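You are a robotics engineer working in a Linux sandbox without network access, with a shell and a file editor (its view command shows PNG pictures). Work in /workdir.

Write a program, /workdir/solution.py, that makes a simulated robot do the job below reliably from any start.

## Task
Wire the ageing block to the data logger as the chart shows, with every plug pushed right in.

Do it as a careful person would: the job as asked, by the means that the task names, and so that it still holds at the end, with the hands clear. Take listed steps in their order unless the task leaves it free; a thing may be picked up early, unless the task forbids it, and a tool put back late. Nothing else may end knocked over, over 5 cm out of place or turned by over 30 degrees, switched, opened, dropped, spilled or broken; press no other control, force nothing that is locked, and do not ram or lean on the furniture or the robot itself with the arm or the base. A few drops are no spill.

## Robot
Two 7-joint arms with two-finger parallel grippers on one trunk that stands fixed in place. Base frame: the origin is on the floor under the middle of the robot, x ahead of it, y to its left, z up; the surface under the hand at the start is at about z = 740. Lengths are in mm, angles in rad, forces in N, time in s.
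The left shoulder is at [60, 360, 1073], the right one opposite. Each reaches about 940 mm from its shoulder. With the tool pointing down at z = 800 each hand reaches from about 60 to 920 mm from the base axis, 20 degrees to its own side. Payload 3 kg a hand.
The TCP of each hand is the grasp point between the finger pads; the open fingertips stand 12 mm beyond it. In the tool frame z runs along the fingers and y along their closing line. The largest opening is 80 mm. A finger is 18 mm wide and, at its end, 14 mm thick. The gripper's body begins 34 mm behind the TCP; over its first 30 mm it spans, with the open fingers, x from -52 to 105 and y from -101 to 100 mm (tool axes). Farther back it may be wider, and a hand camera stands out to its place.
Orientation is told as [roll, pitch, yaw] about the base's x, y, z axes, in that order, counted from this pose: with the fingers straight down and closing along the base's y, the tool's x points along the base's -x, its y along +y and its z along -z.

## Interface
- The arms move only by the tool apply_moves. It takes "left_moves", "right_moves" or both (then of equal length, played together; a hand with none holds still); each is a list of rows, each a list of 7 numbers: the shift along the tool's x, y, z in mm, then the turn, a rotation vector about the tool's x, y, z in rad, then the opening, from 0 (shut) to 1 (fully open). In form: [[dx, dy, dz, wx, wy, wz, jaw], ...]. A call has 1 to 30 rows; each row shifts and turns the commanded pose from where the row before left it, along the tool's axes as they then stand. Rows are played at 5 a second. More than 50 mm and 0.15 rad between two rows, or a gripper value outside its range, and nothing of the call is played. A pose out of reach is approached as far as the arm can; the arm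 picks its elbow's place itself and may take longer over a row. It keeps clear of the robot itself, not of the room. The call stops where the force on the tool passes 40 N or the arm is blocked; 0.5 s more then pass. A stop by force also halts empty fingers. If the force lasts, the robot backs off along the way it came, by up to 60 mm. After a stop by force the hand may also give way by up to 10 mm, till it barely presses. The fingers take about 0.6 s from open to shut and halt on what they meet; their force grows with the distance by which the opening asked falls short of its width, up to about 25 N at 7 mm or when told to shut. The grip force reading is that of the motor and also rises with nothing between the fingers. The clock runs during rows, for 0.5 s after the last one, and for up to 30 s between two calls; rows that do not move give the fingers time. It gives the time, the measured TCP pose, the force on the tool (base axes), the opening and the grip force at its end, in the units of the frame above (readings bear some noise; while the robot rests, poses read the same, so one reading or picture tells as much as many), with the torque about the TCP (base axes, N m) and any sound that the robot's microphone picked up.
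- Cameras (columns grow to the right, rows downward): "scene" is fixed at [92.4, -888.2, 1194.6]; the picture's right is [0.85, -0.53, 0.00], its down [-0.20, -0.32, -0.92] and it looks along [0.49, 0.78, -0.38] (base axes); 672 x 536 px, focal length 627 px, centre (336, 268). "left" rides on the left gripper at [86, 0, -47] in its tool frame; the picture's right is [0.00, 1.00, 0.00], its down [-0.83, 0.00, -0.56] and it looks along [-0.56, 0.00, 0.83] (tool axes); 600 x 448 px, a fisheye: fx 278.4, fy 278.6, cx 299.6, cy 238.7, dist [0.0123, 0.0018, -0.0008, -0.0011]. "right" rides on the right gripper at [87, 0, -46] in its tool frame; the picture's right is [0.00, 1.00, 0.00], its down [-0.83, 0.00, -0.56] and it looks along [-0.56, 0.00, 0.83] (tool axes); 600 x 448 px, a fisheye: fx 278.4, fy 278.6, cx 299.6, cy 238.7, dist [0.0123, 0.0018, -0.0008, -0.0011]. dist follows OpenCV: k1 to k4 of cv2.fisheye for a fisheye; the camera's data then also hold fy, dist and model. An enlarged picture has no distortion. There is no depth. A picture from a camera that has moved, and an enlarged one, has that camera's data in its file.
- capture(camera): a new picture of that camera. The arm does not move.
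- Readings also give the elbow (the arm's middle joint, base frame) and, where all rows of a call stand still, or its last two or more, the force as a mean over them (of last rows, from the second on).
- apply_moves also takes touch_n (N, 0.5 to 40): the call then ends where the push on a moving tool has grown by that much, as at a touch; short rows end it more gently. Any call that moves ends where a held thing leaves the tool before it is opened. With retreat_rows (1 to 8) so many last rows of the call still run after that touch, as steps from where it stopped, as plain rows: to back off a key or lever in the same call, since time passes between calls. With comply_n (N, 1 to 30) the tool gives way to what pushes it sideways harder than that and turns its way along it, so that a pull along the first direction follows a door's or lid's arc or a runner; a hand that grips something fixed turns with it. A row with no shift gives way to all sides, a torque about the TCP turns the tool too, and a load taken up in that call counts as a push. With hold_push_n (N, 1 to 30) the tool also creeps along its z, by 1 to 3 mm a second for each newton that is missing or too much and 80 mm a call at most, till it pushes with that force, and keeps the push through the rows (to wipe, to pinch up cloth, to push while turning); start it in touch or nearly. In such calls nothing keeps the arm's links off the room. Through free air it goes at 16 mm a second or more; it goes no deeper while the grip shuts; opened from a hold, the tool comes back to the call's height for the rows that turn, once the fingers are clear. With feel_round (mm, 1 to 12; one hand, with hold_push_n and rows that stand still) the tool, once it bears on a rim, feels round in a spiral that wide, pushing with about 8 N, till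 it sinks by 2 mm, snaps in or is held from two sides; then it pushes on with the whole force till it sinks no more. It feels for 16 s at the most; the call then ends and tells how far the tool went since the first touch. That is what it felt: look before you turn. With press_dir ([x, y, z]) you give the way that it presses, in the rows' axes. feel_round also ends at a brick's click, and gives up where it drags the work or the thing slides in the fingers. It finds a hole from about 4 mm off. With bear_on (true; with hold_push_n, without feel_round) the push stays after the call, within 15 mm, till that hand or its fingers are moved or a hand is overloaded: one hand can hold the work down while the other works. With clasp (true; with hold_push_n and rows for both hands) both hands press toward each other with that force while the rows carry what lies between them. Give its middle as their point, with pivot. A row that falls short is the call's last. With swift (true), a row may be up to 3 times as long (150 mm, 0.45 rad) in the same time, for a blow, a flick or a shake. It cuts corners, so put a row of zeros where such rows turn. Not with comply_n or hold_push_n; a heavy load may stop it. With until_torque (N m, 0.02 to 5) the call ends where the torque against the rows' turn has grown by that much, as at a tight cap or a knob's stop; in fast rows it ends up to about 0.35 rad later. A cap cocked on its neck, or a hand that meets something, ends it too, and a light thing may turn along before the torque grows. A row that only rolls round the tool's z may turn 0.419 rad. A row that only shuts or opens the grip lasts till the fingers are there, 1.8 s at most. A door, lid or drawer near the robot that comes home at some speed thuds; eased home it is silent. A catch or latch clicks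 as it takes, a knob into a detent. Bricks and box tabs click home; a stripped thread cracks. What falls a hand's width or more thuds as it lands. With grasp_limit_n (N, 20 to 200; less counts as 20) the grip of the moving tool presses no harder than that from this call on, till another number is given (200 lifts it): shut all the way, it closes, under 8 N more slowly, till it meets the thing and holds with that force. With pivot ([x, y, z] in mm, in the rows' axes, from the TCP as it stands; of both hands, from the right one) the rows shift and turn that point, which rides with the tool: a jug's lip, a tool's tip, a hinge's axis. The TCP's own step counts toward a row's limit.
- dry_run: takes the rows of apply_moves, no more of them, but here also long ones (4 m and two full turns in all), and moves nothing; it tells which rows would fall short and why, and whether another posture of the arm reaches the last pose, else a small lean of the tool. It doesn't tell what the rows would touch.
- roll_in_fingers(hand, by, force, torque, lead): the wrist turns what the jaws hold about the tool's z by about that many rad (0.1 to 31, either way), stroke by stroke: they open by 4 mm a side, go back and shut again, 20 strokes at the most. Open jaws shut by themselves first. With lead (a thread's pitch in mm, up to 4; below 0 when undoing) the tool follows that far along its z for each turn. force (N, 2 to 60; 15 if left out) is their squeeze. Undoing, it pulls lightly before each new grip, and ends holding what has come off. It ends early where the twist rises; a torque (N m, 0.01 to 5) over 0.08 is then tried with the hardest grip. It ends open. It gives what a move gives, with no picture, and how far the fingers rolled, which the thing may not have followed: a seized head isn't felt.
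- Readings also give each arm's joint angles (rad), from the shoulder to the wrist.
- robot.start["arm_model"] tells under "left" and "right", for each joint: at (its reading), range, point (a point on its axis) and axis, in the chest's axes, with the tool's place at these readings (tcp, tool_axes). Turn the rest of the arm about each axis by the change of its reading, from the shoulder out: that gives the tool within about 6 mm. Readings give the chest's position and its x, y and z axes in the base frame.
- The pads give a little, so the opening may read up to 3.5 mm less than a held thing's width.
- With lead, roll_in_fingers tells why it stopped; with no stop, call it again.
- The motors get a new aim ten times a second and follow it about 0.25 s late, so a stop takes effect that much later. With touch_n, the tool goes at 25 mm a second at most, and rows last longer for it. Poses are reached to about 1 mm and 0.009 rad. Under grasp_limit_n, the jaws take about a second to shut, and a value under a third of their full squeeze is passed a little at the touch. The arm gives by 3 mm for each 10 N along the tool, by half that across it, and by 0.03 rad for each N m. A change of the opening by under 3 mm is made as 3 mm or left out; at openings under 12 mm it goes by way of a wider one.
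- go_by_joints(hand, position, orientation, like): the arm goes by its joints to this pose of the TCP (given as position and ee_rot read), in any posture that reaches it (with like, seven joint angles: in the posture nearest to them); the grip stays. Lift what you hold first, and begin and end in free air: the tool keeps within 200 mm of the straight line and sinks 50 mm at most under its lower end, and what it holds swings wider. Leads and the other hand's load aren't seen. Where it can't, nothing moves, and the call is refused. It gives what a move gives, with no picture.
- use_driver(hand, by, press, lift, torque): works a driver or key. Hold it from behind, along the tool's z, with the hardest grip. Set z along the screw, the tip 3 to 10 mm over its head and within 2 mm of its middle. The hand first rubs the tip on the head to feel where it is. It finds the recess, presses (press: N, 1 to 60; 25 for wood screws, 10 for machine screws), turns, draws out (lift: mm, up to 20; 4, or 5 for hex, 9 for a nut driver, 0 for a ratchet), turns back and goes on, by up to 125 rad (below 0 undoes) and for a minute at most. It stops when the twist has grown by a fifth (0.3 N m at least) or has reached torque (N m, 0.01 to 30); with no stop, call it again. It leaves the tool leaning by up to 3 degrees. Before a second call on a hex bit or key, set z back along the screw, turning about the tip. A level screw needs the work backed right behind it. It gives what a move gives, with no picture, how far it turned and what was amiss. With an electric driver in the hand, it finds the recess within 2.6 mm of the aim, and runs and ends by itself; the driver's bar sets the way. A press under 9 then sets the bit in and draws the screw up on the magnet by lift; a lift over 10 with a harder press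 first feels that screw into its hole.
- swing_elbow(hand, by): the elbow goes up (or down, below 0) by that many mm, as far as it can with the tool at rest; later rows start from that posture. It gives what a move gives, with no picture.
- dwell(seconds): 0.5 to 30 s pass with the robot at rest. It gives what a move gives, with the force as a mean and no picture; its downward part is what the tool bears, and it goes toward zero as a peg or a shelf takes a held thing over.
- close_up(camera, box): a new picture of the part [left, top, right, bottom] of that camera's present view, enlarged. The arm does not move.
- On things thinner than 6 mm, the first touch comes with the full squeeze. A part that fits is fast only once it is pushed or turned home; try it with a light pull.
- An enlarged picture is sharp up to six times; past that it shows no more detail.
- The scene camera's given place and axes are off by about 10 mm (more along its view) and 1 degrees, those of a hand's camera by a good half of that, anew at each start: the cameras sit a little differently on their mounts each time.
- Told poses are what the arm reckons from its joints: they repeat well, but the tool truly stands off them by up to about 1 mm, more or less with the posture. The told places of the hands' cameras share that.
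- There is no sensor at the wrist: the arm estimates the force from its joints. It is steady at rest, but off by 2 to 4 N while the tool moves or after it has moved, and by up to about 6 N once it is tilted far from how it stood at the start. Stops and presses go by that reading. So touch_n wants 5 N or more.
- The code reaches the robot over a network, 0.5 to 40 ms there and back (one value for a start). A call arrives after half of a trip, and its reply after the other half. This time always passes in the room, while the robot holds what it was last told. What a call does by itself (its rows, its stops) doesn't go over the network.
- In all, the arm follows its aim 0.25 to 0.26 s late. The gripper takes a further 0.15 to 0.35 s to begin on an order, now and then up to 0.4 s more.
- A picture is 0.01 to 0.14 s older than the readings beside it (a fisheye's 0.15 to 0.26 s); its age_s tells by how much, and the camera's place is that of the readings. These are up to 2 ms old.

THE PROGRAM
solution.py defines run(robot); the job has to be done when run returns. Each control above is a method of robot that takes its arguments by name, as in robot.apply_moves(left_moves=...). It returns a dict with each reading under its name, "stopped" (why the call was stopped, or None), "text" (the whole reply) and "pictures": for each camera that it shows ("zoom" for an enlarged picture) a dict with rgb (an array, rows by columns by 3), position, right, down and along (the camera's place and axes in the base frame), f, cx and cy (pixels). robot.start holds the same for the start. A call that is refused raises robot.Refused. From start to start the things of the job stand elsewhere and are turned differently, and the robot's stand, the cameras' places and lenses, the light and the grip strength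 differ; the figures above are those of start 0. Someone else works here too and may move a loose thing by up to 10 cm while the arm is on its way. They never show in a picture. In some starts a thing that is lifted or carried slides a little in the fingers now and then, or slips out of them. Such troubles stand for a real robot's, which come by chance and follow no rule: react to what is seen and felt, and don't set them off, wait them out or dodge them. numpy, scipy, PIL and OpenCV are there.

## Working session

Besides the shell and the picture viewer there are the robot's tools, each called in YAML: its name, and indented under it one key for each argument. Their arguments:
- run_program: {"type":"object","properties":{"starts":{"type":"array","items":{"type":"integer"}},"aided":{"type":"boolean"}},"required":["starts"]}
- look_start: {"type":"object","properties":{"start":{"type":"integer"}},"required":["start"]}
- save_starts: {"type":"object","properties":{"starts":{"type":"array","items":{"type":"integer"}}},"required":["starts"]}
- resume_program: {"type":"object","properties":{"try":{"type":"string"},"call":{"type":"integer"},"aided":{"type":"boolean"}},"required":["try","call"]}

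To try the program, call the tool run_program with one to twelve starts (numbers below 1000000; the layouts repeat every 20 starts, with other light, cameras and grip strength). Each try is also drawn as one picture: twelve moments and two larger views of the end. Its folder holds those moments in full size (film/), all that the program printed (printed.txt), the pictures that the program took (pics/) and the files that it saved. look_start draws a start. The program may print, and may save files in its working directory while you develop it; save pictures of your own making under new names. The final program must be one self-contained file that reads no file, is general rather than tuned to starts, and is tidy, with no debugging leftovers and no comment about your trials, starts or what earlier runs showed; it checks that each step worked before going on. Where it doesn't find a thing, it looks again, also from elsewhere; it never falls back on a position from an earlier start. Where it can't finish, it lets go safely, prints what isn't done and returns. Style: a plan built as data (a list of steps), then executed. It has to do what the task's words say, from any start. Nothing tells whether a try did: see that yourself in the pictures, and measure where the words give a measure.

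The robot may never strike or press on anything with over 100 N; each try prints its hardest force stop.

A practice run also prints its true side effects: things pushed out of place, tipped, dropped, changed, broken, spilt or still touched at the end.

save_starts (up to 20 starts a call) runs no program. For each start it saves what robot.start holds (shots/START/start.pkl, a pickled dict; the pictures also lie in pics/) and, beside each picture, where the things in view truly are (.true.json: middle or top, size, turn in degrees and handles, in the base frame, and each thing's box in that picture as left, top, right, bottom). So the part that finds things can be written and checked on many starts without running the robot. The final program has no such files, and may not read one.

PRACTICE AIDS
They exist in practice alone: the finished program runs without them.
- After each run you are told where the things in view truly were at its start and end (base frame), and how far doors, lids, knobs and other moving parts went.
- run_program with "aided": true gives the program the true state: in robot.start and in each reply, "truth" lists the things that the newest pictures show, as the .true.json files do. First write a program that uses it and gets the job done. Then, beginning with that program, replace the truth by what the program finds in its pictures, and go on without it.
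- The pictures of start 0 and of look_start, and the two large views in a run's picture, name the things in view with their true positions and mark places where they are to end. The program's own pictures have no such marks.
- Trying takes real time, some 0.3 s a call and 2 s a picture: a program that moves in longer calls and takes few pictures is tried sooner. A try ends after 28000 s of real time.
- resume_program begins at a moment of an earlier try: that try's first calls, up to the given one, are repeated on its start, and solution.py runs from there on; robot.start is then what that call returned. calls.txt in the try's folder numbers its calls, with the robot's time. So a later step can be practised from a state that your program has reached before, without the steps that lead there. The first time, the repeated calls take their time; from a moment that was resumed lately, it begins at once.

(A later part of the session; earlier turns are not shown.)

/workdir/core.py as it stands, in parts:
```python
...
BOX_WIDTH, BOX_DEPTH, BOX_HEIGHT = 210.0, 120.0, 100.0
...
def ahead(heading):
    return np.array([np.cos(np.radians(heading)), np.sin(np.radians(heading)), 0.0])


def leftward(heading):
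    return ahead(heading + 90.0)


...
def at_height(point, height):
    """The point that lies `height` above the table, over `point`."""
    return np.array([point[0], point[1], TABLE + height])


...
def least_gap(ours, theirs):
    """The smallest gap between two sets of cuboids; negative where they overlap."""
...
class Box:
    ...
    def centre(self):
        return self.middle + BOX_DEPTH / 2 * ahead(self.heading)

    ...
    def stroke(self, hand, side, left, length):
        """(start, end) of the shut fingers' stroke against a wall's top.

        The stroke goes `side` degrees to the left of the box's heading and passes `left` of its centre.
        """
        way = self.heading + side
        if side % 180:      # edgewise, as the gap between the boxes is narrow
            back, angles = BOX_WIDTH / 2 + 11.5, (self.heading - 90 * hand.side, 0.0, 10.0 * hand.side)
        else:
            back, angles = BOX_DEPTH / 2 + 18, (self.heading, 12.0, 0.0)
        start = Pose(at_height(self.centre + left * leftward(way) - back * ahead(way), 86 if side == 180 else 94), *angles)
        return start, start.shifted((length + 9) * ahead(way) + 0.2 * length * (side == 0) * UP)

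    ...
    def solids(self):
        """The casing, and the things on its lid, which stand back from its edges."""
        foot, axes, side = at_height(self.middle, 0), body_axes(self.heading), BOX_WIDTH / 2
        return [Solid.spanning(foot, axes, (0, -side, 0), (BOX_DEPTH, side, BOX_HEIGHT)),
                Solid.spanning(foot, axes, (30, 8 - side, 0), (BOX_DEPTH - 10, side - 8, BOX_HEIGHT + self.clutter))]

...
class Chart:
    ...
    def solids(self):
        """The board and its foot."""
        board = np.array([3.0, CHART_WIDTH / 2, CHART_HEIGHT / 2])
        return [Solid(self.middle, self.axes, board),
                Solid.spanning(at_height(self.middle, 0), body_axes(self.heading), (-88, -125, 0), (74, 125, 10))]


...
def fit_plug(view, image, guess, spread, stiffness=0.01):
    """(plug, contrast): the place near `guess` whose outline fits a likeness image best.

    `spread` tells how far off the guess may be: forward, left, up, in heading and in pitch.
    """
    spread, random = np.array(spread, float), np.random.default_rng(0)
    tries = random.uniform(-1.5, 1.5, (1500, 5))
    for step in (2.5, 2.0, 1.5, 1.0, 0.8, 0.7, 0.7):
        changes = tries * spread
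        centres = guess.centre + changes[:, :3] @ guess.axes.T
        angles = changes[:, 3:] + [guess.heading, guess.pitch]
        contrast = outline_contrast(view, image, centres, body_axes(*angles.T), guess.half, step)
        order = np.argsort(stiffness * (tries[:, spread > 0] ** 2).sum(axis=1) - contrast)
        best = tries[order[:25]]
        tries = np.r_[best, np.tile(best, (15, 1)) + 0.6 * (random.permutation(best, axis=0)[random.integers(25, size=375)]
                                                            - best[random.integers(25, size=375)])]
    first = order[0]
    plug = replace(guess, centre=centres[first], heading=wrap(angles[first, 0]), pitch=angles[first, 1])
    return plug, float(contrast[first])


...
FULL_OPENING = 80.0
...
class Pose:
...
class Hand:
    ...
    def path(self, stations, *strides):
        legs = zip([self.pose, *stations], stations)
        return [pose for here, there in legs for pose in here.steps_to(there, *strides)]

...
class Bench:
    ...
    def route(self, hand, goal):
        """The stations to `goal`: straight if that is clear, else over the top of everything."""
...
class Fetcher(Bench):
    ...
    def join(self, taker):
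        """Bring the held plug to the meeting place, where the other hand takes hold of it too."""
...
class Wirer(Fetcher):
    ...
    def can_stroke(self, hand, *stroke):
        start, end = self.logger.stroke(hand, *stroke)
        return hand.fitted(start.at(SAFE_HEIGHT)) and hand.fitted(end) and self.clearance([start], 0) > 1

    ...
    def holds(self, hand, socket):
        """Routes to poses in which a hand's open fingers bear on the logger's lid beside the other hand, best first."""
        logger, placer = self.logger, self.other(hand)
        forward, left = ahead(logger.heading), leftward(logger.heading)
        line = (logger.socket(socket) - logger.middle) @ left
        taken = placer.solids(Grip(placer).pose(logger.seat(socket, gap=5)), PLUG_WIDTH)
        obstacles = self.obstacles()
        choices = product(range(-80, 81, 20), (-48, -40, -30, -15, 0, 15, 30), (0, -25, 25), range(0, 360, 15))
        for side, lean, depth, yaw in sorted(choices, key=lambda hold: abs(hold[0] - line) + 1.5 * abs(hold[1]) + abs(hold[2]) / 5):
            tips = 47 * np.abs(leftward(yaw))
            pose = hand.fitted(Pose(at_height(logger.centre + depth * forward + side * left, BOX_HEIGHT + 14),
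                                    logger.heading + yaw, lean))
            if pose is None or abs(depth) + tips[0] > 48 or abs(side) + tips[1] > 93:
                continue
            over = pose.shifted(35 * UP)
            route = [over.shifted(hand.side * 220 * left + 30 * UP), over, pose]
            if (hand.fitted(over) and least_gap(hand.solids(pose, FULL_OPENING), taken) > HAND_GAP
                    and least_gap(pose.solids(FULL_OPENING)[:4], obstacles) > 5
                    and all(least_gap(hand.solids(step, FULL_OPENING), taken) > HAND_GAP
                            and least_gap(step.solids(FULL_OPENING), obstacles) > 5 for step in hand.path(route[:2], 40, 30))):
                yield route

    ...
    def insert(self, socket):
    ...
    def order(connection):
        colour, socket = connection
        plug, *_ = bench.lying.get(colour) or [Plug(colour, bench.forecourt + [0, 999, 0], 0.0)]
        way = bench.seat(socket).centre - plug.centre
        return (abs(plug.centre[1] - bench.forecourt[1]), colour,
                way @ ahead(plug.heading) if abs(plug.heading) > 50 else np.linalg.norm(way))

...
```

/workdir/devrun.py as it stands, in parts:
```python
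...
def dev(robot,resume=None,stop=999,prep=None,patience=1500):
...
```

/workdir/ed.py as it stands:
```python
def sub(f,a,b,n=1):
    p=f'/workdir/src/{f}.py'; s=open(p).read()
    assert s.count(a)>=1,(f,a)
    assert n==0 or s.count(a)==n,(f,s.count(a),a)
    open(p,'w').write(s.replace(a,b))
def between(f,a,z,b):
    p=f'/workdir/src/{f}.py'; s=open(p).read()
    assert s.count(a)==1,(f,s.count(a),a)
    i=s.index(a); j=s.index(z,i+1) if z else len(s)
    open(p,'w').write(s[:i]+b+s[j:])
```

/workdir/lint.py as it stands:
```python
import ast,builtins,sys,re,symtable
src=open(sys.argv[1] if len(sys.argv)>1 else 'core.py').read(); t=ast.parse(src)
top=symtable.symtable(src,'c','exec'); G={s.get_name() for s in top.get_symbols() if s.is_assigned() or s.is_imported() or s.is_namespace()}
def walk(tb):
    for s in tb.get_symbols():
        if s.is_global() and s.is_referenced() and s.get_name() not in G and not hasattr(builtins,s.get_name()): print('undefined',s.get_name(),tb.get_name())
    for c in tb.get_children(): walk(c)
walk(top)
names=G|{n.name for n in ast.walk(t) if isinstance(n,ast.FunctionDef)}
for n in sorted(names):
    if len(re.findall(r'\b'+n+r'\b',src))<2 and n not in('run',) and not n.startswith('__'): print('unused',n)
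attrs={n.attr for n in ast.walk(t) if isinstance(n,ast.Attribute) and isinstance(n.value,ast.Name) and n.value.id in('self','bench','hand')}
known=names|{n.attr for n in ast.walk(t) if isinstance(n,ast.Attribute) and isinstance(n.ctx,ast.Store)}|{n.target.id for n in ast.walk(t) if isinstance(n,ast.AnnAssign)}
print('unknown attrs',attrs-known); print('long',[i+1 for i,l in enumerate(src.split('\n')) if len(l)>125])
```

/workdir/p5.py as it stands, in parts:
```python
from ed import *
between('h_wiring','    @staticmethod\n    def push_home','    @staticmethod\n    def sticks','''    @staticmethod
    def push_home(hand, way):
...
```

```bash
cd /workdir && cat ed.py && python - <<'E'
from ed import *
sub('b_boxes','''            back, angles = BOX_WIDTH / 2 + 11.5, (self.heading - 90 * hand.side, 0.0, 10.0 * hand.side)
        else:
            back, angles = BOX_DEPTH / 2 + 18, (self.heading, 12.0, 0.0)
        start = Pose(at_height(self.centre + left * leftward(way) - back * ahead(way), 86 if side == 180 else 94), *angles)
''','''            back, height, angles = BOX_WIDTH / 2 + 11.5, 94, (self.heading - 90 * hand.side, 0.0, 10.0 * hand.side)
        else:
            back, height, angles = BOX_DEPTH / 2 + 18, 86 if side else 77, (self.heading, 12.0 if side else 30.0, 0.0)
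        start = Pose(at_height(self.centre + left * leftward(way) - back * ahead(way), height), *angles)
''')
sub('b_boxes',"against a wall's top.","against a wall.")
sub('h_wiring','''        choices = product(range(-80, 81, 20), (-48, -40, -30, -15, 0, 15, 30), (0, -25, 25), range(0, 360, 15))
        for side, lean, depth, yaw in sorted(choices, key=lambda hold: abs(hold[0] - line) + 1.5 * abs(hold[1]) + abs(hold[2]) / 5):
''','''        choices = sorted(product(range(-80, 81, 20), (-48, -40, -30, -15, 0, 15, 30), (0, -25, 25), range(0, 360, 15)),
                         key=lambda hold: abs(hold[0] - line) + 1.5 * abs(hold[1]) + abs(hold[2]) / 5)
        for side, lean, depth, yaw in choices:
''')
E
python -c "import dv"; python lint.py; awk 'length>120{print FILENAME": "FNR": "$0}' src/*.py; time python t35.py
```

```text
def sub(f,a,b,n=1):
    p=f'/workdir/src/{f}.py'; s=open(p).read()
    assert s.count(a)>=1,(f,a)
    assert n==0 or s.count(a)==n,(f,s.count(a),a)
    open(p,'w').write(s.replace(a,b))
def between(f,a,z,b):
    p=f'/workdir/src/{f}.py'; s=open(p).read()
    assert s.count(a)==1,(f,s.count(a),a)
    i=s.index(a); j=s.index(z,i+1) if z else len(s)
    open(p,'w').write(s[:i]+b+s[j:])
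unknown attrs set()
long [1637, 1693]
src/b_boxes.py: 59:         centre, heading = self.centre + (length + turn * left) * ahead(self.heading + side), self.heading + np.degrees(turn)
src/d_leads.py: 86:         tries = np.r_[best, np.tile(best, (15, 1)) + 0.6 * (random.permutation(best, axis=0)[random.integers(25, size=375)]
src/e_hand.py: 46:         return [Pose(self.position + way * part, *self.angles + turns * part) for part in np.arange(1, count + 1) / count]
src/f_bench.py: 152:                 print("chart:", ", ".join(f"{cell}-{colour}-{channel}" for colour, (cell, channel) in self.wiring.items()))
src/h_wiring.py: 114:             return np.array([least_gap(logger.solids(), self.block.solids()), least_gap(logger.solids(), self.chart.solids()),
src/h_wiring.py: 133:         """One stroke of the shut fingers against the logger, the one that lowers `cost` most; tells whether any does."""
src/h_wiring.py: 140:         start, end = self.logger.stroke(hand, side, left, min(length, 32 if self.can_stroke(hand, side, left, 32) else 24))
src/h_wiring.py: 170:                             and least_gap(step.solids(FULL_OPENING), obstacles) > 5 for step in hand.path(route[:2], 40, 30))):
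9 2 F0/28(D:27,-5) G0/32(1:51,1) R-15/28 - => 42
15 8 G-45/32 F-60/32(D:35,-0) R45/24 G45/8 R45/8 G45/16 G15/32 G-45/20(E:76,-0) R-30/32 R-15/32 => 36
17 8 G-45/32 F40/32 F-20/12(D:40,-4) Gl-45/32 G-45/16(1:75,-5) H40/32 R-45/32 => 37
180 2.1166666666666667 fails 0
real	1m10.361s
user	2m13.571s
sys	0m0.103s
```

```bash
cd /workdir && python - <<'E'
from ed import *
sub('b_boxes','''        centre, heading = self.centre + (length + turn * left) * ahead(self.heading + side), self.heading + np.degrees(turn)
''','''        centre = self.centre + (length + turn * left) * ahead(self.heading + side)
        heading = self.heading + np.degrees(turn)
''')
between('d_leads','        tries = np.r_[best, np.tile','    first = order[0]','''        differences = random.permutation(best, axis=0)[random.integers(25, size=375)] - best[random.integers(25, size=375)]
        tries = np.r_[best, np.tile(best, (15, 1)) + 0.6 * differences]
'''.replace('''        differences = random.permutation(best, axis=0)[random.integers(25, size=375)] - best[random.integers(25, size=375)]
''','''        ones, others = random.permutation(best, axis=0)[random.integers(25, size=375)], random.integers(25, size=375)
''').replace('0.6 * differences','0.6 * (ones - best[others])'))
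sub('e_hand','''        return [Pose(self.position + way * part, *self.angles + turns * part) for part in np.arange(1, count + 1) / count]
''','''        parts = np.arange(1, count + 1) / count
        return [Pose(self.position + way * part, *self.angles + turns * part) for part in parts]
''')
sub('f_bench','''                print("chart:", ", ".join(f"{cell}-{colour}-{channel}" for colour, (cell, channel) in self.wiring.items()))
''','''                print("chart:", *(f"{cell}-{colour}-{channel}" for colour, (cell, channel) in self.wiring.items()))
''')
sub('h_wiring','''            return np.array([least_gap(logger.solids(), self.block.solids()), least_gap(logger.solids(), self.chart.solids()),
                             self.logger_start.centre[0] - logger.centre[0]])
''','''            return np.array([*(least_gap(logger.solids(), thing.solids()) for thing in (self.block, self.chart)),
                             self.logger_start.centre[0] - logger.centre[0]])
''')
sub('h_wiring','''"""One stroke of the shut fingers against the logger, the one that lowers `cost` most; tells whether any does."""''','''"""Give the logger the stroke of the shut fingers that lowers `cost` most; tells whether any does."""''')
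sub('h_wiring','''        start, end = self.logger.stroke(hand, side, left, min(length, 32 if self.can_stroke(hand, side, left, 32) else 24))
''','''        longest = 32 if self.can_stroke(hand, side, left, 32) else 24
        start, end = self.logger.stroke(hand, side, left, min(length, longest))
''')
sub('h_wiring','''                            and least_gap(step.solids(FULL_OPENING), obstacles) > 5 for step in hand.path(route[:2], 40, 30))):
''','''                            and least_gap(step.solids(FULL_OPENING), obstacles) > 5
                            for step in hand.path(route[:2], 40, 30))):
''')
E
python -c "import dv"; python lint.py; awk 'length>120{print FILENAME": "FNR": "$0}' src/*.py
cat > solution.py <<'E'
import sys; sys.path.insert(0,'/workdir')
from devrun import dev
def run(robot): dev(robot,resume=('038_start78',7),stop=8)
E
grep -n "checkpoint\|^== (" runs/038_start78/log.txt | head -20
```

```text
unknown attrs set()
long []
2:== ('calibrate', 'left') t 0.0
15:== ('calibrate', 'right') t 21.2
28:== ('study_chart',) t 47.9
32:== ('survey_leads',) t 50.7
42:== checkpoint 4 call 35
43:== ('connect', 'green', 'C') t 67.3
69:== checkpoint 5 call 56
70:== ('connect', 'green', '4') t 103.8
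116:== checkpoint 6 call 96
117:== ('connect', 'blue', 'D') t 175.6
164:== checkpoint 7 call 137
165:== ('connect', 'blue', '5') t 256.7
304:== checkpoint 8 call 260
305:== ('connect', 'red', '2') t 456.4
431:== checkpoint 9 call 369
432:== ('connect', 'red', 'A') t 652.1
485:== checkpoint 10 call 416
486:== ('connect', 'black', '3') t 740.2
516:== checkpoint 11 call 441
517:== ('connect', 'black', 'E') t 790.3
```

resume_program:
  try: "038_start78"
  call: 137

```text
start 78: the program ran to its end; ended at 339 s after 42 calls; force stops 0; side effects: none; picture: runs/044_start78/film.png
truly, at the start (base frame, mm): red lead middle [331.0, -262.0, 742.0]; red plug middle [469.0, -289.0, 746.0], turned -111.0 degrees; red plug middle [451.0, -335.0, 746.0], turned -111.0 degrees; yellow lead middle [534.0, 306.0, 742.0]; yellow plug middle [655.0, 324.0, 746.0], turned -67.0 degrees; yellow plug middle [674.0, 278.0, 746.0], turned -67.0 degrees; green lead middle [426.0, -2.0, 742.0]; green plug middle [459.0, -139.0, 746.0], turned -177.0 degrees; green plug middle [409.0, -142.0, 746.0], turned -177.0 degrees; blue lead middle [394.0, 249.0, 742.0]; blue plug middle [532.0, 279.0, 746.0], turned -88.0 degrees; blue plug middle [534.0, 229.0, 746.0], turned -88.0 degrees; black lead middle [544.0, -373.0, 742.0]; black plug middle [665.0, -300.0, 746.0], turned -69.0 degrees; black plug middle [683.0, -347.0, 746.0], turned -69.0 degrees; ageing block middle [553.0, 91.0, 800.0], turned -87.0 degrees
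truly, at the end (base frame, mm): red lead middle [356.0, -201.0, 751.0]; red plug middle [510.0, -118.0, 785.0], turned -78.0 degrees; red plug middle [451.0, -335.0, 746.0], turned -117.0 degrees; yellow lead middle [534.0, 306.0, 742.0]; green lead middle [417.0, -67.0, 764.0]; green plug middle [526.0, -196.0, 785.0], turned -79.0 degrees; green plug middle [478.0, 87.0, 785.0], turned -86.0 degrees; blue lead middle [380.0, 165.0, 751.0]; blue plug middle [529.0, 278.0, 746.0], turned -75.0 degrees; blue plug middle [482.0, 48.0, 785.0], turned -88.0 degrees; black lead middle [544.0, -373.0, 742.0]; black plug middle [665.0, -300.0, 746.0], turned -69.0 degrees; black plug middle [683.0, -347.0, 746.0], turned -69.0 degrees; data logger middle [589.0, -142.0, 790.0], turned -78.0 degrees; ageing block middle [553.0, 91.0, 800.0], turned -87.0 degrees; wiring chart middle [849.0, 24.0, 936.0], turned -89.0 degrees
4
```

```bash
cd /workdir && cat > solution.py <<'E'
import sys; sys.path.insert(0,'/workdir')
from devrun import dev
def run(robot): dev(robot,patience=2000)
E
```

```text
(no output)
```

run_program:
  starts: [100,101,102,103,104,105,107,109,110,115,117,118]

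```text
start 100: the program ran to its end; ended at 655 s after 346 calls; force stops 1, the hardest at 40 N; side effects: none; picture: runs/045_start100/film.png
truly, at the start (base frame, mm): red lead middle [504.0, -344.0, 742.0]; red plug middle [645.0, -335.0, 746.0], turned -97.0 degrees; red plug middle [639.0, -384.0, 746.0], turned -97.0 degrees; yellow lead middle [457.0, 398.0, 742.0]; yellow plug middle [597.0, 382.0, 746.0], turned -107.0 degrees; yellow plug middle [583.0, 334.0, 746.0], turned -107.0 degrees; green lead middle [561.0, -12.0, 742.0]; green plug middle [545.0, -156.0, 746.0], turned 151.0 degrees; green plug middle [502.0, -131.0, 746.0], turned 151.0 degrees; blue lead middle [442.0, 282.0, 742.0]; blue plug middle [581.0, 261.0, 746.0], turned -109.0 degrees; blue plug middle [565.0, 214.0, 746.0], turned -109.0 degrees; black lead middle [530.0, -558.0, 742.0]; black plug middle [638.0, -467.0, 746.0], turned -60.0 degrees; black plug middle [663.0, -510.0, 746.0], turned -60.0 degrees; ageing block middle [654.0, 49.0, 800.0], turned -89.0 degrees
truly, at the end (base frame, mm): red lead middle [498.0, -11.0, 765.0]; red plug middle [579.0, 127.0, 785.0], turned -88.0 degrees; red plug middle [594.0, -146.0, 785.0], turned -88.0 degrees; yellow lead middle [473.0, -14.0, 764.0]; yellow plug middle [593.0, -107.0, 785.0], turned -88.0 degrees; yellow plug middle [580.0, 87.0, 785.0], turned -89.0 degrees; green lead middle [549.0, -62.0, 754.0]; green plug middle [597.0, -227.0, 785.0], turned -88.0 degrees; green plug middle [581.0, 47.0, 785.0], turned -89.0 degrees; blue lead middle [495.0, -133.0, 763.0]; blue plug middle [598.0, -266.0, 785.0], turned -89.0 degrees; blue plug middle [582.0, 7.0, 785.0], turned -87.0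 degrees; black lead middle [468.0, -119.0, 763.0]; black plug middle [596.0, -186.0, 785.0], turned -88.0 degrees; black plug middle [583.0, -32.0, 785.0], turned -89.0 degrees
10

start 101: the program ran to its end; ended at 923 s after 501 calls; force stops 0; side effects: none; picture: runs/045_start101/film.png
truly, at the start (base frame, mm): red lead middle [716.0, -345.0, 742.0]; red plug middle [854.0, -314.0, 746.0], turned -88.0 degrees; red plug middle [856.0, -364.0, 746.0], turned -88.0 degrees; yellow lead middle [587.0, 423.0, 742.0]; yellow plug middle [725.0, 393.0, 746.0], turned -112.0 degrees; yellow plug middle [706.0, 347.0, 746.0], turned -112.0 degrees; green lead middle [595.0, -128.0, 742.0]; green plug middle [583.0, -269.0, 746.0], turned 165.0 degrees; green plug middle [534.0, -256.0, 746.0], turned 165.0 degrees; blue lead middle [695.0, 302.0, 742.0]; blue plug middle [834.0, 274.0, 746.0], turned -111.0 degrees; blue plug middle [815.0, 228.0, 746.0], turned -112.0 degrees; black lead middle [620.0, -513.0, 742.0]; black plug middle [754.0, -466.0, 746.0], turned -81.0 degrees; black plug middle [762.0, -515.0, 746.0], turned -81.0 degrees; data logger middle [746.0, -190.0, 790.0], turned -93.0 degrees
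truly, at the end (base frame, mm): red lead middle [631.0, -21.0, 767.0]; red plug middle [733.0, 129.0, 785.0], turned 90.0 degrees; red plug middle [681.0, -179.0, 785.0], turned -89.0 degrees; yellow lead middle [604.0, -14.0, 764.0]; yellow plug middle [680.0, -139.0, 785.0], turned -89.0 degrees; yellow plug middle [733.0, 89.0, 785.0], turned -89.0 degrees; green lead middle [624.0, -100.0, 762.0]; green plug middle [682.0, -259.0, 785.0], turned -89.0 degrees; green plug middle [734.0, 49.0, 785.0], turned -89.0 degrees; blue lead middle [625.0, -142.0, 766.0]; blue plug middle [734.0, 9.0, 785.0], turned -89.0 degrees; blue plug middle [682.0, -299.0, 785.0], turned -89.0 degrees; black lead middle [596.0, -111.0, 762.0]; black plug middle [681.0, -219.0, 785.0], turned -89.0 degrees; black plug middle [735.0, -31.0, 785.0], turned -89.0 degrees
10

start 102: the program ran to its end; ended at 605 s after 349 calls; force stops 0; side effects: none; picture: runs/045_start102/film.png
truly, at the start (base frame, mm): red lead middle [437.0, -249.0, 742.0]; red plug middle [581.0, -262.0, 746.0], turned -125.0 degrees; red plug middle [552.0, -303.0, 746.0], turned -125.0 degrees; yellow lead middle [635.0, 318.0, 742.0]; yellow plug middle [772.0, 317.0, 746.0], turned -94.0 degrees; yellow plug middle [769.0, 267.0, 746.0], turned -94.0 degrees; green lead middle [524.0, -84.0, 742.0]; green plug middle [506.0, -224.0, 746.0], turned 162.0 degrees; green plug middle [458.0, -209.0, 746.0], turned 162.0 degrees; blue lead middle [470.0, 187.0, 742.0]; blue plug middle [569.0, 287.0, 746.0], turned -55.0 degrees; blue plug middle [598.0, 246.0, 746.0], turned -55.0 degrees; black lead middle [561.0, -359.0, 742.0]; black plug middle [704.0, -354.0, 746.0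], turned -105.0 degrees; black plug middle [692.0, -402.0, 746.0], turned -105.0 degrees; data logger middle [729.0, -152.0, 790.0], turned -94.0 degrees
truly, at the end (base frame, mm): red lead middle [572.0, 14.0, 770.0]; red plug middle [688.0, -115.0, 785.0], turned -89.0 degrees; red plug middle [652.0, 173.0, 785.0], turned -81.0 degrees; yellow lead middle [572.0, 4.0, 794.0]; yellow plug middle [658.0, 133.0, 785.0], turned -81.0 degrees; yellow plug middle [687.0, -75.0, 785.0], turned -88.0 degrees; green lead middle [589.0, -47.0, 780.0]; green plug middle [665.0, 94.0, 785.0], turned -81.0 degrees; green plug middle [689.0, -195.0, 785.0], turned 92.0 degrees; blue lead middle [589.0, -96.0, 765.0]; blue plug middle [691.0, -234.0, 785.0], turned -90.0 degrees; blue plug middle [671.0, 54.0, 785.0], turned -81.0 degrees; black lead middle [571.0, -64.0, 776.0]; black plug middle [678.0, 15.0, 785.0], turned -80.0 degrees; black plug middle [689.0, -155.0, 785.0], turned -88.0 degrees
10

start 103: the program ran to its end; ended at 677 s after 359 calls; force stops 1, the hardest at 40 N; side effects: none; picture: runs/045_start103/film.png
truly, at the start (base frame, mm): red lead middle [457.0, -334.0, 742.0]; red plug middle [594.0, -292.0, 746.0], turned -77.0 degrees; red plug middle [595.0, -332.0, 746.0], turned -84.0 degrees; yellow lead middle [508.0, 483.0, 742.0]; yellow plug middle [639.0, 430.0, 746.0], turned -122.0 degrees; yellow plug middle [612.0, 388.0, 746.0], turned -122.0 degrees; green lead middle [461.0, 48.0, 742.0]; green plug middle [491.0, -90.0, 746.0], turned -178.0 degrees; green plug middle [441.0, -92.0, 746.0], turned -178.0 degrees; blue lead middle [572.0, 200.0, 742.0]; blue plug middle [674.0, 298.0, 746.0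], turned -56.0 degrees; blue plug middle [702.0, 256.0, 746.0], turned -57.0 degrees; black lead middle [585.0, -395.0, 742.0]; black plug middle [720.0, -356.0, 746.0], turned -84.0 degrees; black plug middle [726.0, -406.0, 746.0], turned -87.0 degrees; data logger middle [700.0, -142.0, 790.0], turned -104.0 degrees
truly, at the end (base frame, mm): red lead middle [521.0, 51.0, 768.0]; red plug middle [613.0, -93.0, 785.0], turned -93.0 degrees; red plug middle [623.0, 189.0, 785.0], turned -94.0 degrees; yellow lead middle [501.0, 56.0, 768.0]; yellow plug middle [615.0, -53.0, 785.0], turned -94.0 degrees; yellow plug middle [620.0, 149.0, 785.0], turned -94.0 degrees; green lead middle [499.0, -24.0, 756.0]; green plug middle [617.0, 109.0, 785.0], turned -94.0 degrees; green plug middle [608.0, -173.0, 785.0], turned -94.0 degrees; blue lead middle [531.0, -70.0, 765.0]; blue plug middle [614.0, 69.0, 785.0], turned -94.0 degrees; blue plug middle [606.0, -212.0, 785.0], turned -94.0 degrees; black lead middle [492.0, -51.0, 764.0]; black plug middle [611.0, -133.0, 785.0], turned -93.0 degrees; black plug middle [612.0, 30.0, 785.0], turned -94.0 degrees
10

start 104: the program ran to its end; ended at 761 s after 458 calls; force stops 0; side effects: none; picture: runs/045_start104/film.png
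truly, at the start (base frame, mm): red lead middle [654.0, -289.0, 742.0]; red plug middle [798.0, -296.0, 746.0], turned -110.0 degrees; red plug middle [781.0, -343.0, 746.0], turned -110.0 degrees; yellow lead middle [601.0, 388.0, 742.0]; yellow plug middle [731.0, 442.0, 746.0], turned -78.0 degrees; yellow plug middle [742.0, 393.0, 746.0], turned -78.0 degrees; green lead middle [567.0, -2.0, 742.0]; green plug middle [555.0, -146.0, 746.0], turned 155.0 degrees; green plug middle [510.0, -125.0, 746.0], turned 155.0 degrees; blue lead middle [457.0, 242.0, 742.0]; blue plug middle [576.0, 318.0, 746.0], turned -67.0 degrees; blue plug middle [595.0, 272.0, 746.0], turned -67.0 degrees; black lead middle [523.0, -399.0, 742.0]; black plug middle [663.0, -413.0, 746.0], turned -106.0 degrees; black plug middle [650.0, -461.0, 746.0], turned -106.0 degrees; ageing block middle [657.0, 105.0, 800.0], turned -80.0 degrees
truly, at the end (base frame, mm): red lead middle [554.0, -174.0, 752.0]; red plug middle [696.0, -287.0, 746.0], turned -129.0 degrees; red plug middle [602.0, -98.0, 785.0], turned -88.0 degrees; yellow lead middle [477.0, 28.0, 762.0]; yellow plug middle [601.0, -58.0, 785.0], turned -88.0 degrees; yellow plug middle [578.0, 131.0, 785.0], turned -80.0 degrees; green lead middle [478.0, -60.0, 757.0]; green plug middle [585.0, 92.0, 785.0], turned -80.0 degrees; green plug middle [604.0, -178.0, 785.0], turned -88.0 degrees; blue lead middle [511.0, -92.0, 764.0]; blue plug middle [592.0, 52.0, 785.0], turned -80.0 degrees; blue plug middle [606.0, -218.0, 785.0], turned -88.0 degrees; black lead middle [483.0, -79.0, 762.0]; black plug middle [603.0, -138.0, 785.0], turned -88.0 degrees; black plug middle [599.0, 13.0, 785.0], turned -80.0 degrees
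9

start 105: the program ran to its end; ended at 943 s after 547 calls; force stops 4, the hardest at 44 N; side effects: none; picture: runs/045_start105/film.png
truly, at the start (base frame, mm): red lead middle [621.0, -279.0, 742.0]; red plug middle [762.0, -275.0, 746.0], turned -98.0 degrees; red plug middle [755.0, -324.0, 746.0], turned -98.0 degrees; yellow lead middle [482.0, 355.0, 744.0]; yellow plug middle [583.0, 451.0, 746.0], turned -55.0 degrees; yellow plug middle [613.0, 411.0, 746.0], turned -55.0 degrees; green lead middle [554.0, -36.0, 742.0]; green plug middle [492.0, -163.0, 746.0], turned 144.0 degrees; green plug middle [452.0, -133.0, 746.0], turned 144.0 degrees; blue lead middle [441.0, 358.0, 743.0]; blue plug middle [573.0, 312.0, 747.0], turned -119.0 degrees; blue plug middle [552.0, 270.0, 746.0], turned -121.0 degrees; black lead middle [486.0, -324.0, 742.0]; black plug middle [627.0, -321.0, 746.0], turned -99.0 degrees; black plug middle [619.0, -371.0, 746.0], turned -99.0 degrees; data logger middle [670.0, -93.0, 790.0], turned -95.0 degrees
truly, at the end (base frame, mm): red lead middle [530.0, -79.0, 753.0]; red plug middle [618.0, -219.0, 746.0], turned -150.0 degrees; red plug middle [611.0, -49.0, 785.0], turned -94.0 degrees; yellow lead middle [506.0, 101.0, 763.0]; yellow plug middle [614.0, -9.0, 785.0], turned -95.0 degrees; yellow plug middle [623.0, 194.0, 785.0], turned -92.0 degrees; green lead middle [546.0, 37.0, 762.0]; green plug middle [604.0, -129.0, 785.0], turned -94.0 degrees; green plug middle [621.0, 154.0, 785.0], turned -92.0 degrees; blue lead middle [518.0, -19.0, 764.0]; blue plug middle [601.0, -168.0, 785.0], turned -96.0 degrees; blue plug middle [620.0, 114.0, 785.0], turned -92.0 degrees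; black lead middle [492.0, -4.0, 765.0]; black plug middle [608.0, -89.0, 785.0], turned -94.0 degrees; black plug middle [618.0, 74.0, 785.0], turned -92.0 degrees
9

start 107: the program ran to its end; ended at 693 s after 381 calls; force stops 0; side effects: none; picture: runs/045_start107/film.png
truly, at the start (base frame, mm): red lead middle [594.0, -300.0, 742.0]; red plug middle [726.0, -249.0, 746.0], turned -79.0 degrees; red plug middle [735.0, -298.0, 746.0], turned -79.0 degrees; yellow lead middle [452.0, 292.0, 740.0]; yellow plug middle [590.0, 322.0, 746.0], turned -88.0 degrees; yellow plug middle [591.0, 272.0, 746.0], turned -88.0 degrees; green lead middle [612.0, 82.0, 742.0]; green plug middle [551.0, -46.0, 746.0], turned 145.0 degrees; green plug middle [510.0, -17.0, 746.0], turned 144.0 degrees; blue lead middle [666.0, 309.0, 748.0]; blue plug middle [797.0, 357.0, 746.0], turned -80.0 degrees; blue plug middle [806.0, 307.0, 746.0], turned -80.0 degrees; black lead middle [728.0, -462.0, 742.0]; black plug middle [828.0, -361.0, 746.0], turned -55.0 degrees; black plug middle [857.0, -402.0, 746.0], turned -55.0 degrees; data logger middle [733.0, -93.0, 790.0], turned -96.0 degrees
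truly, at the end (base frame, mm): red lead middle [576.0, 98.0, 771.0]; red plug middle [656.0, 235.0, 785.0], turned -90.0 degrees; red plug middle [657.0, -48.0, 785.0], turned -93.0 degrees; yellow lead middle [556.0, 83.0, 758.0]; yellow plug middle [656.0, 195.0, 785.0], turned -90.0 degrees; yellow plug middle [660.0, -8.0, 785.0], turned -93.0 degrees; green lead middle [615.0, 52.0, 757.0]; green plug middle [653.0, -128.0, 785.0], turned -93.0 degrees; green plug middle [655.0, 155.0, 785.0], turned -90.0 degrees; blue lead middle [572.0, -36.0, 760.0]; blue plug middle [655.0, 115.0, 785.0], turned -90.0 degrees; blue plug middle [651.0, -167.0, 785.0], turned -93.0 degrees; black lead middle [535.0, -8.0, 762.0]; black plug middle [655.0, -88.0, 785.0], turned -94.0 degrees; black plug middle [655.0, 75.0, 785.0], turned -90.0 degrees
10

start 109: the program ran to its end; ended at 716 s after 437 calls; force stops 3, the hardest at 42 N; side effects: none; picture: runs/045_start109/film.png
truly, at the start (base frame, mm): red lead middle [663.0, -335.0, 742.0]; red plug middle [804.0, -323.0, 746.0], turned -96.0 degrees; red plug middle [799.0, -373.0, 746.0], turned -96.0 degrees; yellow lead middle [565.0, 365.0, 742.0]; yellow plug middle [692.0, 426.0, 746.0], turned -74.0 degrees; yellow plug middle [705.0, 378.0, 746.0], turned -75.0 degrees; green lead middle [588.0, 28.0, 742.0]; green plug middle [618.0, -110.0, 746.0], turned -178.0 degrees; green plug middle [568.0, -111.0, 746.0], turned -178.0 degrees; blue lead middle [463.0, 257.0, 741.0]; blue plug middle [591.0, 317.0, 746.0], turned -75.0 degrees; blue plug middle [604.0, 268.0, 746.0], turned -75.0 degrees; black lead middle [457.0, -395.0, 741.0]; black plug middle [597.0,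 -375.0, 746.0], turned -92.0 degrees; black plug middle [595.0, -425.0, 746.0], turned -92.0 degrees; data logger middle [736.0, -138.0, 790.0], turned -89.0 degrees
truly, at the end (base frame, mm): red lead middle [611.0, -124.0, 750.0]; red plug middle [712.0, -265.0, 746.0], turned -144.0 degrees; red plug middle [694.0, -96.0, 785.0], turned -90.0 degrees; yellow lead middle [570.0, 28.0, 763.0]; yellow plug middle [695.0, -56.0, 785.0], turned -91.0 degrees; yellow plug middle [674.0, 127.0, 785.0], turned -84.0 degrees; green lead middle [588.0, -50.0, 761.0]; green plug middle [693.0, -176.0, 785.0], turned -91.0 degrees; green plug middle [678.0, 87.0, 785.0], turned -83.0 degrees; blue lead middle [590.0, -88.0, 763.0]; blue plug middle [693.0, -216.0, 785.0], turned -91.0 degrees; blue plug middle [683.0, 47.0, 785.0], turned -84.0 degrees; black lead middle [567.0, -74.0, 763.0]; black plug middle [693.0, -136.0, 785.0], turned -90.0 degrees; black plug middle [687.0, 7.0, 785.0], turned -84.0 degrees
9

start 110: the program ran to its end; ended at 512 s after 280 calls; force stops 0; side effects: none; picture: runs/045_start110/film.png
truly, at the start (base frame, mm): red lead middle [432.0, -389.0, 742.0]; red plug middle [560.0, -343.0, 746.0], turned -71.0 degrees; red plug middle [577.0, -390.0, 746.0], turned -71.0 degrees; yellow lead middle [397.0, 279.0, 743.0]; yellow plug middle [503.0, 371.0, 746.0], turned -58.0 degrees; yellow plug middle [529.0, 328.0, 747.0], turned -58.0 degrees; green lead middle [393.0, 29.0, 742.0]; green plug middle [474.0, -86.0, 746.0], turned -155.0 degrees; green plug middle [429.0, -107.0, 746.0], turned -155.0 degrees; blue lead middle [426.0, 273.0, 745.0]; blue plug middle [568.0, 276.0, 746.0], turned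 -93.0 degrees; blue plug middle [558.0, 225.0, 746.0], turned -96.0 degrees; black lead middle [354.0, -451.0, 740.0]; black plug middle [495.0, -440.0, 746.0], turned -96.0 degrees; black plug middle [490.0, -490.0, 746.0], turned -96.0 degrees; ageing block middle [640.0, 47.0, 800.0], turned -94.0 degrees
truly, at the end (base frame, mm): red lead middle [478.0, 7.0, 763.0]; red plug middle [573.0, 132.0, 785.0], turned -95.0 degrees; red plug middle [558.0, -139.0, 785.0], turned -93.0 degrees; yellow lead middle [470.0, -24.0, 763.0]; yellow plug middle [570.0, 92.0, 785.0], turned -94.0 degrees; yellow plug middle [560.0, -99.0, 785.0], turned -93.0 degrees; green lead middle [444.0, -78.0, 755.0]; green plug middle [567.0, 52.0, 785.0], turned -93.0 degrees; green plug middle [553.0, -219.0, 785.0], turned -94.0 degrees; blue lead middle [471.0, -111.0, 760.0]; blue plug middle [550.0, -258.0, 785.0], turned -94.0 degrees; blue plug middle [564.0, 12.0, 785.0], turned -95.0 degrees; black lead middle [437.0, -99.0, 763.0]; black plug middle [556.0, -179.0, 785.0], turned -94.0 degrees; black plug middle [561.0, -27.0, 785.0], turned -95.0 degrees; data logger middle [629.0, -184.0, 790.0], turned -94.0 degrees
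10

start 115: the program ran to its end; ended at 694 s after 363 calls; force stops 0; side effects: none; picture: runs/045_start115/film.png
truly, at the start (base frame, mm): red lead middle [463.0, -378.0, 741.0]; red plug middle [593.0, -324.0, 746.0], turned -77.0 degrees; red plug middle [604.0, -372.0, 746.0], turned -77.0 degrees; yellow lead middle [658.0, 250.0, 742.0]; yellow plug middle [782.0, 306.0, 746.0], turned -67.0 degrees; yellow plug middle [801.0, 260.0, 746.0], turned -67.0 degrees; green lead middle [440.0, -90.0, 740.0]; green plug middle [532.0, -197.0, 746.0], turned -149.0 degrees; green plug middle [489.0, -222.0, 746.0], turned -149.0 degrees; blue lead middle [477.0, 100.0, 742.0]; blue plug middle [582.0, 194.0, 746.0], turned -59.0 degrees; blue plug middle [609.0, 152.0, 746.0], turned -59.0 degrees; black lead middle [718.0, -494.0, 742.0]; black plug middle [814.0, -390.0, 746.0], turned -53.0 degrees; black plug middle [844.0, -430.0, 746.0], turned -53.0 degrees; data logger middle [730.0, -197.0, 790.0], turned -89.0 degrees
truly, at the end (base frame, mm): red lead middle [561.0, -42.0, 769.0]; red plug middle [673.0, -171.0, 785.0], turned -84.0 degrees; red plug middle [673.0, 108.0, 785.0], turned -77.0 degrees; yellow lead middle [566.0, -41.0, 776.0]; yellow plug middle [682.0, 69.0, 785.0], turned -76.0 degrees; yellow plug middle [670.0, -131.0, 785.0], turned -84.0 degrees; green lead middle [568.0, -115.0, 760.0]; green plug middle [691.0, 30.0, 785.0], turned -76.0 degrees; green plug middle [679.0, -250.0, 785.0], turned -85.0 degrees; blue lead middle [612.0, -149.0, 769.0]; blue plug middle [682.0, -290.0, 785.0], turned -86.0 degrees; blue plug middle [700.0, -9.0, 785.0], turned -77.0 degrees; black lead middle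 [580.0, -116.0, 774.0]; black plug middle [709.0, -48.0, 785.0], turned -77.0 degrees; black plug middle [676.0, -210.0, 785.0], turned -86.0 degrees
10

start 117: the program ran to its end; ended at 819 s after 440 calls; force stops 4, the hardest at 40 N; side effects: none; picture: runs/045_start117/film.png
truly, at the start (base frame, mm): red lead middle [576.0, -195.0, 742.0]; red plug middle [717.0, -188.0, 746.0], turned -98.0 degrees; red plug middle [710.0, -238.0, 746.0], turned -98.0 degrees; yellow lead middle [765.0, 473.0, 742.0]; yellow plug middle [891.0, 527.0, 746.0], turned -71.0 degrees; yellow plug middle [908.0, 480.0, 746.0], turned -71.0 degrees; green lead middle [626.0, 179.0, 742.0]; green plug middle [609.0, 39.0, 746.0], turned 163.0 degrees; green plug middle [561.0, 54.0, 746.0], turned 163.0 degrees; blue lead middle [578.0, 342.0, 742.0]; blue plug middle [699.0, 416.0, 746.0], turned -69.0 degrees; blue plug middle [717.0, 370.0, 746.0], turned -69.0 degrees; black lead middle [613.0, -308.0, 742.0]; black plug middle [751.0, -339.0, 746.0], turned -113.0 degrees; black plug middle [731.0, -385.0, 746.0], turned -113.0 degrees; data logger middle [752.0, -28.0, 790.0], turned -98.0 degrees
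truly, at the end (base frame, mm): red lead middle [623.0, 139.0, 767.0]; red plug middle [689.0, -23.0, 785.0], turned -92.0 degrees; red plug middle [726.0, 286.0, 785.0], turned -88.0 degrees; yellow lead middle [609.0, 135.0, 778.0]; yellow plug middle [728.0, 246.0, 785.0], turned -87.0 degrees; yellow plug middle [691.0, 17.0, 785.0], turned -92.0 degrees; green lead middle [626.0, 57.0, 759.0]; green plug middle [685.0, -103.0, 785.0], turned -92.0 degrees; green plug middle [730.0, 206.0, 785.0], turned -87.0 degrees; blue lead middle [628.0, 13.0, 762.0]; blue plug middle [732.0, 166.0, 785.0], turned -87.0 degrees; blue plug middle [684.0, -143.0, 785.0], turned -93.0 degrees; black lead middle [599.0, 39.0, 761.0]; black plug middle [687.0, -63.0, 785.0], turned -93.0 degrees; black plug middle [733.0, 126.0, 785.0], turned -87.0 degrees
10

start 118: the program ran to its end; ended at 816 s after 430 calls; force stops 1, the hardest at 40 N; side effects: none; picture: runs/045_start118/film.png
truly, at the start (base frame, mm): red lead middle [331.0, -262.0, 742.0]; red plug middle [469.0, -289.0, 746.0], turned -111.0 degrees; red plug middle [451.0, -335.0, 746.0], turned -111.0 degrees; yellow lead middle [534.0, 306.0, 742.0]; yellow plug middle [655.0, 324.0, 746.0], turned -67.0 degrees; yellow plug middle [675.0, 277.0, 746.0], turned -67.0 degrees; green lead middle [426.0, -2.0, 742.0]; green plug middle [459.0, -139.0, 746.0], turned -177.0 degrees; green plug middle [409.0, -142.0, 746.0], turned -177.0 degrees; blue lead middle [394.0, 248.0, 742.0]; blue plug middle [532.0, 279.0, 746.0], turned -88.0 degrees; blue plug middle [534.0, 229.0, 746.0], turned -88.0 degrees; black lead middle [544.0, -373.0, 742.0]; black plug middle [665.0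, -300.0, 746.0], turned -69.0 degrees; black plug middle [683.0, -347.0, 746.0], turned -69.0 degrees; ageing block middle [553.0, 91.0, 800.0], turned -87.0 degrees
truly, at the end (base frame, mm): red lead middle [411.0, 18.0, 767.0]; red plug middle [476.0, 167.0, 785.0], turned -87.0 degrees; red plug middle [508.0, -119.0, 785.0], turned -79.0 degrees; yellow lead middle [412.0, 5.0, 767.0]; yellow plug middle [478.0, 127.0, 785.0], turned -87.0 degrees; yellow plug middle [499.0, -80.0, 785.0], turned -78.0 degrees; green lead middle [419.0, -67.0, 764.0]; green plug middle [525.0, -197.0, 785.0], turned -78.0 degrees; green plug middle [480.0, 87.0, 785.0], turned -87.0 degrees; blue lead middle [424.0, -108.0, 765.0]; blue plug middle [482.0, 48.0, 785.0], turned -87.0 degrees; blue plug middle [533.0, -236.0, 785.0], turned -78.0 degrees; black lead middle [388.0, -82.0, 769.0]; black plug middle [484.0, 7.0, 785.0], turned -87.0 degrees; black plug middle [516.0, -158.0, 785.0], turned -78.0 degrees
10
```

```bash
cd /workdir && ./sm2 045
```

```text
start100  4:greC=po 5:gre4=upo 6:red2=nnupo 7:redA=upo 8:bluD=poF 9:blu5=pdpo 10:yelB=po 11:yel1=po 12:bla3=po 13:blaE=po 14:rest= 15:insp= 16:with= | 12345ABCDE strayed 35 real 1149
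start101  4:greC=po 5:gre4=upduup!A.rupdupo 6:red2=upoLo 7:redA=upo 8:bluD=npo 9:blu5=uupo 10:bla3=po 11:blaE=npo 12:yelB=po 13:yel1=po 14:rest=n 15:insp= 16:with= | 12345ABCDE strayed 30 real 1534
      A the  plug is no longer where it was seen
start102  4:greC=po 5:gre4=po 6:bluD=npo 7:blu5=po 8:red2=po 9:redA=po 10:yelB=upo 11:yel1=nuuupo 12:bla3=po 13:blaE=pdpo 14:rest= 15:insp= 16:with= | 12345ABCDE strayed 33 real 1127
start103  4:gre4=po 5:greC=po 6:bluD=upo 7:blu5=upoFLo 8:red2=nupo 9:redA=upo 10:bla3=po 11:blaE=po 12:yelB=po 13:yel1=po 14:rest= 15:insp= 16:with= | 12345ABCDE strayed 23 real 1249
start104  4:greC=pdpo 5:gre4=po 6:red2=npo 7:redA=!A.r!A.r!A.r# 8:bluD=po 9:blu5=uupo 10:bla3=po 11:blaE=po 12:yelB=po 13:yel1=npo 14:rest= 15:insp= 16:redA=!A.r!A.r!A.r# 17:rest= 18:insp= 19:redA=!A.r!A.r!A.r# 20:rest= 21:insp= 22:redA=!A.r!A.r!A.r# 23:rest= 24:insp= 25:with=!B. | 12345BCDE strayed 15 real 1288
      A the  lead lies where the hands get at neither plug nor cord
      B the  plug is not right in socket A
start105  4:greC=po 5:gre4=pdpHo 6:bluD=poF 7:blu5=po 8:red2=poLo 9:redA=!A.r!A.r!A.r# 10:yelB=po 11:yel1=po 12:bla3=poF!B.rdpoFLo 13:blaE=pdpoFLo 14:rest= 15:insp= 16:redA=!A.r!A.r!A.r# 17:rest= 18:insp= 19:redA=!A.r!A.r!A.r# 20:rest= 21:insp= 22:redA=!A.r!A.r!A.r# 23:rest= 24:insp= 25:with=!C. | 12345BCDE strayed 11 real 1751
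      A the  lead lies where the hands get at neither plug nor cord
      B the left arm stopped: it fell short
      C the  plug is not right in socket A
start107  4:greC=po 5:gre4=po 6:yelB=pdpo 7:yel1=nupdpo 8:bluD=upo 9:blu5=upo 10:red2=upo 11:redA=upo 12:bla3=po 13:blaE=po 14:rest= 15:insp= 16:with= | 12345ABCDE strayed 5 real 1211
start109  4:greC=poF 5:gre4=po 6:bluD=nFnpoFLo 7:blu5=po 8:red2=po 9:redA=!A.r!A.r!A.r# 10:bla3=po 11:blaE=po!B.rpo 12:yelB=po 13:yel1=npo 14:rest= 15:insp= 16:redA=!A.r!A.r!A.r# 17:rest= 18:insp= 19:redA=!A.r!A.r!A.r# 20:rest= 21:insp= 22:redA=!A.r!A.r!A.r# 23:rest= 24:insp= 25:with=!C. | 12345BCDE strayed 31 real 1240
      A the  lead lies where the hands get at neither plug nor cord
      B the right arm stopped: stopped in row  (right hand): the held thing left the tool; the com
      C the  plug is not right in socket A
start110  4:greC=po 5:gre4=po 6:bluD=po 7:blu5=po 8:red2=po 9:redA=upo 10:yelB=po 11:yel1=upo 12:bla3=po 13:blaE=po 14:rest= 15:insp= 16:with= | 12345ABCDE strayed 6 real 1055
start115  4:greC=po 5:gre4=po 6:bluD=nnpo 7:blu5=po 8:red2=poLo 9:redA=upo 10:bla3=po 11:blaE=nnupo 12:yelB=po 13:yel1=upo 14:rest=nn 15:insp= 16:with= | 12345ABCDE strayed 21 real 1253
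start117  4:greC=po 5:gre4=upo 6:bluD=npdpo 7:blu5=upo 8:red2=updpo 9:redA=po 10:bla3=po 11:blaE=npo 12:yelB=uupo 13:yel1=pdpo 14:rest=nFnFnFnF 15:insp= 16:with= | 12345ABCDE strayed 40 real 1322
start118  4:greC=po 5:gre4=upo 6:yelB=po 7:yel1=nnpdpo 8:red2=poF 9:redA=upo 10:bluD=upo 11:blu5=uupo 12:bla3=po 13:blaE=uupo 14:rest= 15:insp= 16:with= | 12345ABCDE strayed 33 real 1456
```

```bash
cd /workdir && cat ov2.py; for s in 104 105 109; do grep -n "checkpoint\|^== (" runs/045_start$s/log.txt | grep -B1 -A1 "'red', 'A'" | head -4; done; ./lg 045_start104 1 1; grep -n "'red', 'A'" runs/045_start104/log.txt | head -1
```

```text
"""ov2.py run:from-to ... : maps with marks, skipping duplicates"""
from ov import *
import re
ims=[]
for a in sys.argv[1:]:
    run,_,rg=a.partition(':'); T=Tr(run); lo,hi=map(int,rg.split('-'))
    lines=open(f'runs/{run}/log.txt').read().split('\n')
    for i,l in enumerate(lines):
        if 'find_plugs/map_round capture' in l and lo<=int(l.split()[0][1:])<=hi:
            n=int(l.split()[0][1:]); im,px=flat(T,n,560,380); txt=''
            for l in lines[i+1:]:
                if 'find_plugs/map_round capture' in l: break
                if l.startswith('  > ') and 'held' not in l and 'expect' not in l:
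                    pts=[[float(x) for x in m.replace(',',' ').split()] for m in re.findall(r'\[([^\]]*)\]',l)]; txt+=' '+l.split()[1]
                    for p in pts: cv2.circle(im,px(p),5,(255,0,255) if 'pull' in l else (255,255,0) if 'pick' in l else (0,0,0),2)
                    if len(pts)>1: cv2.line(im,px(pts[0]),px(pts[1]),(255,0,255),1)
            cv2.putText(im,txt,(4,355),0,.55,(0,255,255),2)
            ims.append(im)
mont(ims[:16],'v/m.png',4 if len(ims)>6 else 3,300 if len(ims)>6 else 0)
147:== checkpoint 7 call 124
148:== ('connect', 'red', 'A') t 231.1
190:== checkpoint 8 call 158
--
220:== checkpoint 9 call 188
221:== ('connect', 'red', 'A') t 360.1
262:== checkpoint 10 call 221
--
210:== checkpoint 9 call 177
211:== ('connect', 'red', 'A') t 339.4
252:== checkpoint 10 call 210
--
T0 07:08:28
148:== ('connect', 'red', 'A') t 231.1
```

```bash
cd /workdir && sed -n 148,162p runs/045_start104/log.txt | cut -c1-200; cat ov.py; python ov2.py 045_start104:124-128 045_start105:188-192 045_start109:177-181
```

```text
== ('connect', 'red', 'A') t 231.1
#125 dry every row is in reach
#126 find_plugs/map_round r 12 [744.5, -295.2, 991.4] [0, 2, 0] F [1.4, 0.5, -0.1] w 80.0  
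#127 find_plugs/map_round capture right
#128 dry every row is in reach
#129 draw_out/map_round r 5 [635.5, -284.5, 973.5] [0, 14, 0] F [0.6, 2.0, 0.5] w 80.0  
#130 draw_out/map_round capture right
!! connect red A: the red lead lies where the hands get at neither plug nor cord
  > recover
#131 works/recover l 1 [370.4, 469.7, 1019.6] [0, 0, 0] F [0.9, -2.0, 1.0] w 80.0  
#132 works/recover r 1 [635.6, -284.5, 973.4] [0, 14, 0] F [0.6, 2.1, 0.4] w 80.0  
#133 recover/park r 9 [370.1, -469.7, 1019.0] [0, 0, 0] F [1.2, 1.8, -1.3] w 80.0  
#134 unwind/change_posture go_by_joints [369.8, -470.1, 1019.8] [-2.26, 1.365, 2.086, 2.71, -1.023, 1.587, 0.508]
#135 recover/relocate r 12 [503.1, -138.3, 890.8] [0, -28, 1] F [0.7, -0.4, -1.3] w 80.0  
#136 recover/relocate capture right
"""ov.py run [n...]: rectified overhead maps (x up, y left) of find_plugs pictures"""
from rp import *
def flat(T,n,W=620,H=400):
    v,h=T.view(n); b=T.bench(n)
    c=at_height((b.forecourt[0]+20,v.position[1]),3)
    P=grid(c,np.array([0,-1,0]),np.array([-1,0,0]),W,H,1)
    im=gam(np.uint8(np.clip(v.sample(P)*v.shows(P)[...,None],0,255))[...,::-1].copy())
    cv2.putText(im,f'{T.run[4:]} #{n} y0={c[1]:.0f} x0={c[0]:.0f}',(4,H-6),0,.55,(0,0,255),2)
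    return im,lambda p:(int(W/2-(p[1]-c[1])),int(H/2-(p[0]-c[0])))
if __name__=='__main__':
    ims=[]
    for a in sys.argv[1:]:
        run,_,ns=a.partition(':'); T=Tr(run)
        lines=open(f'runs/{run}/log.txt').read().split('\n')
        N=[int(x) for x in ns.split(',')] if ns else [int(l.split()[0][1:]) for l in lines if 'find_plugs/map_round capture' in l]
        for n in N:
            im,px=flat(T,n)
            i=next(i for i,l in enumerate(lines) if l.startswith(f'#{n} '))
            for l in lines[i+1:]:
                if 'map_round capture' in l: break
                if l.startswith('  > ') and 'held' not in l:
                    import re
                    pts=[[float(x) for x in m.split(',')] for m in re.findall(r'\[([^\]]*)\]',l)]
                    for p in pts: cv2.circle(im,px(p),4,(255,0,255) if 'pull' in l else (255,255,0),1)
                    if len(pts)>1: cv2.line(im,px(pts[0]),px(pts[1]),(255,0,255),1)
            ims.append(im)
    mont(ims,'v/m.png',3)
```

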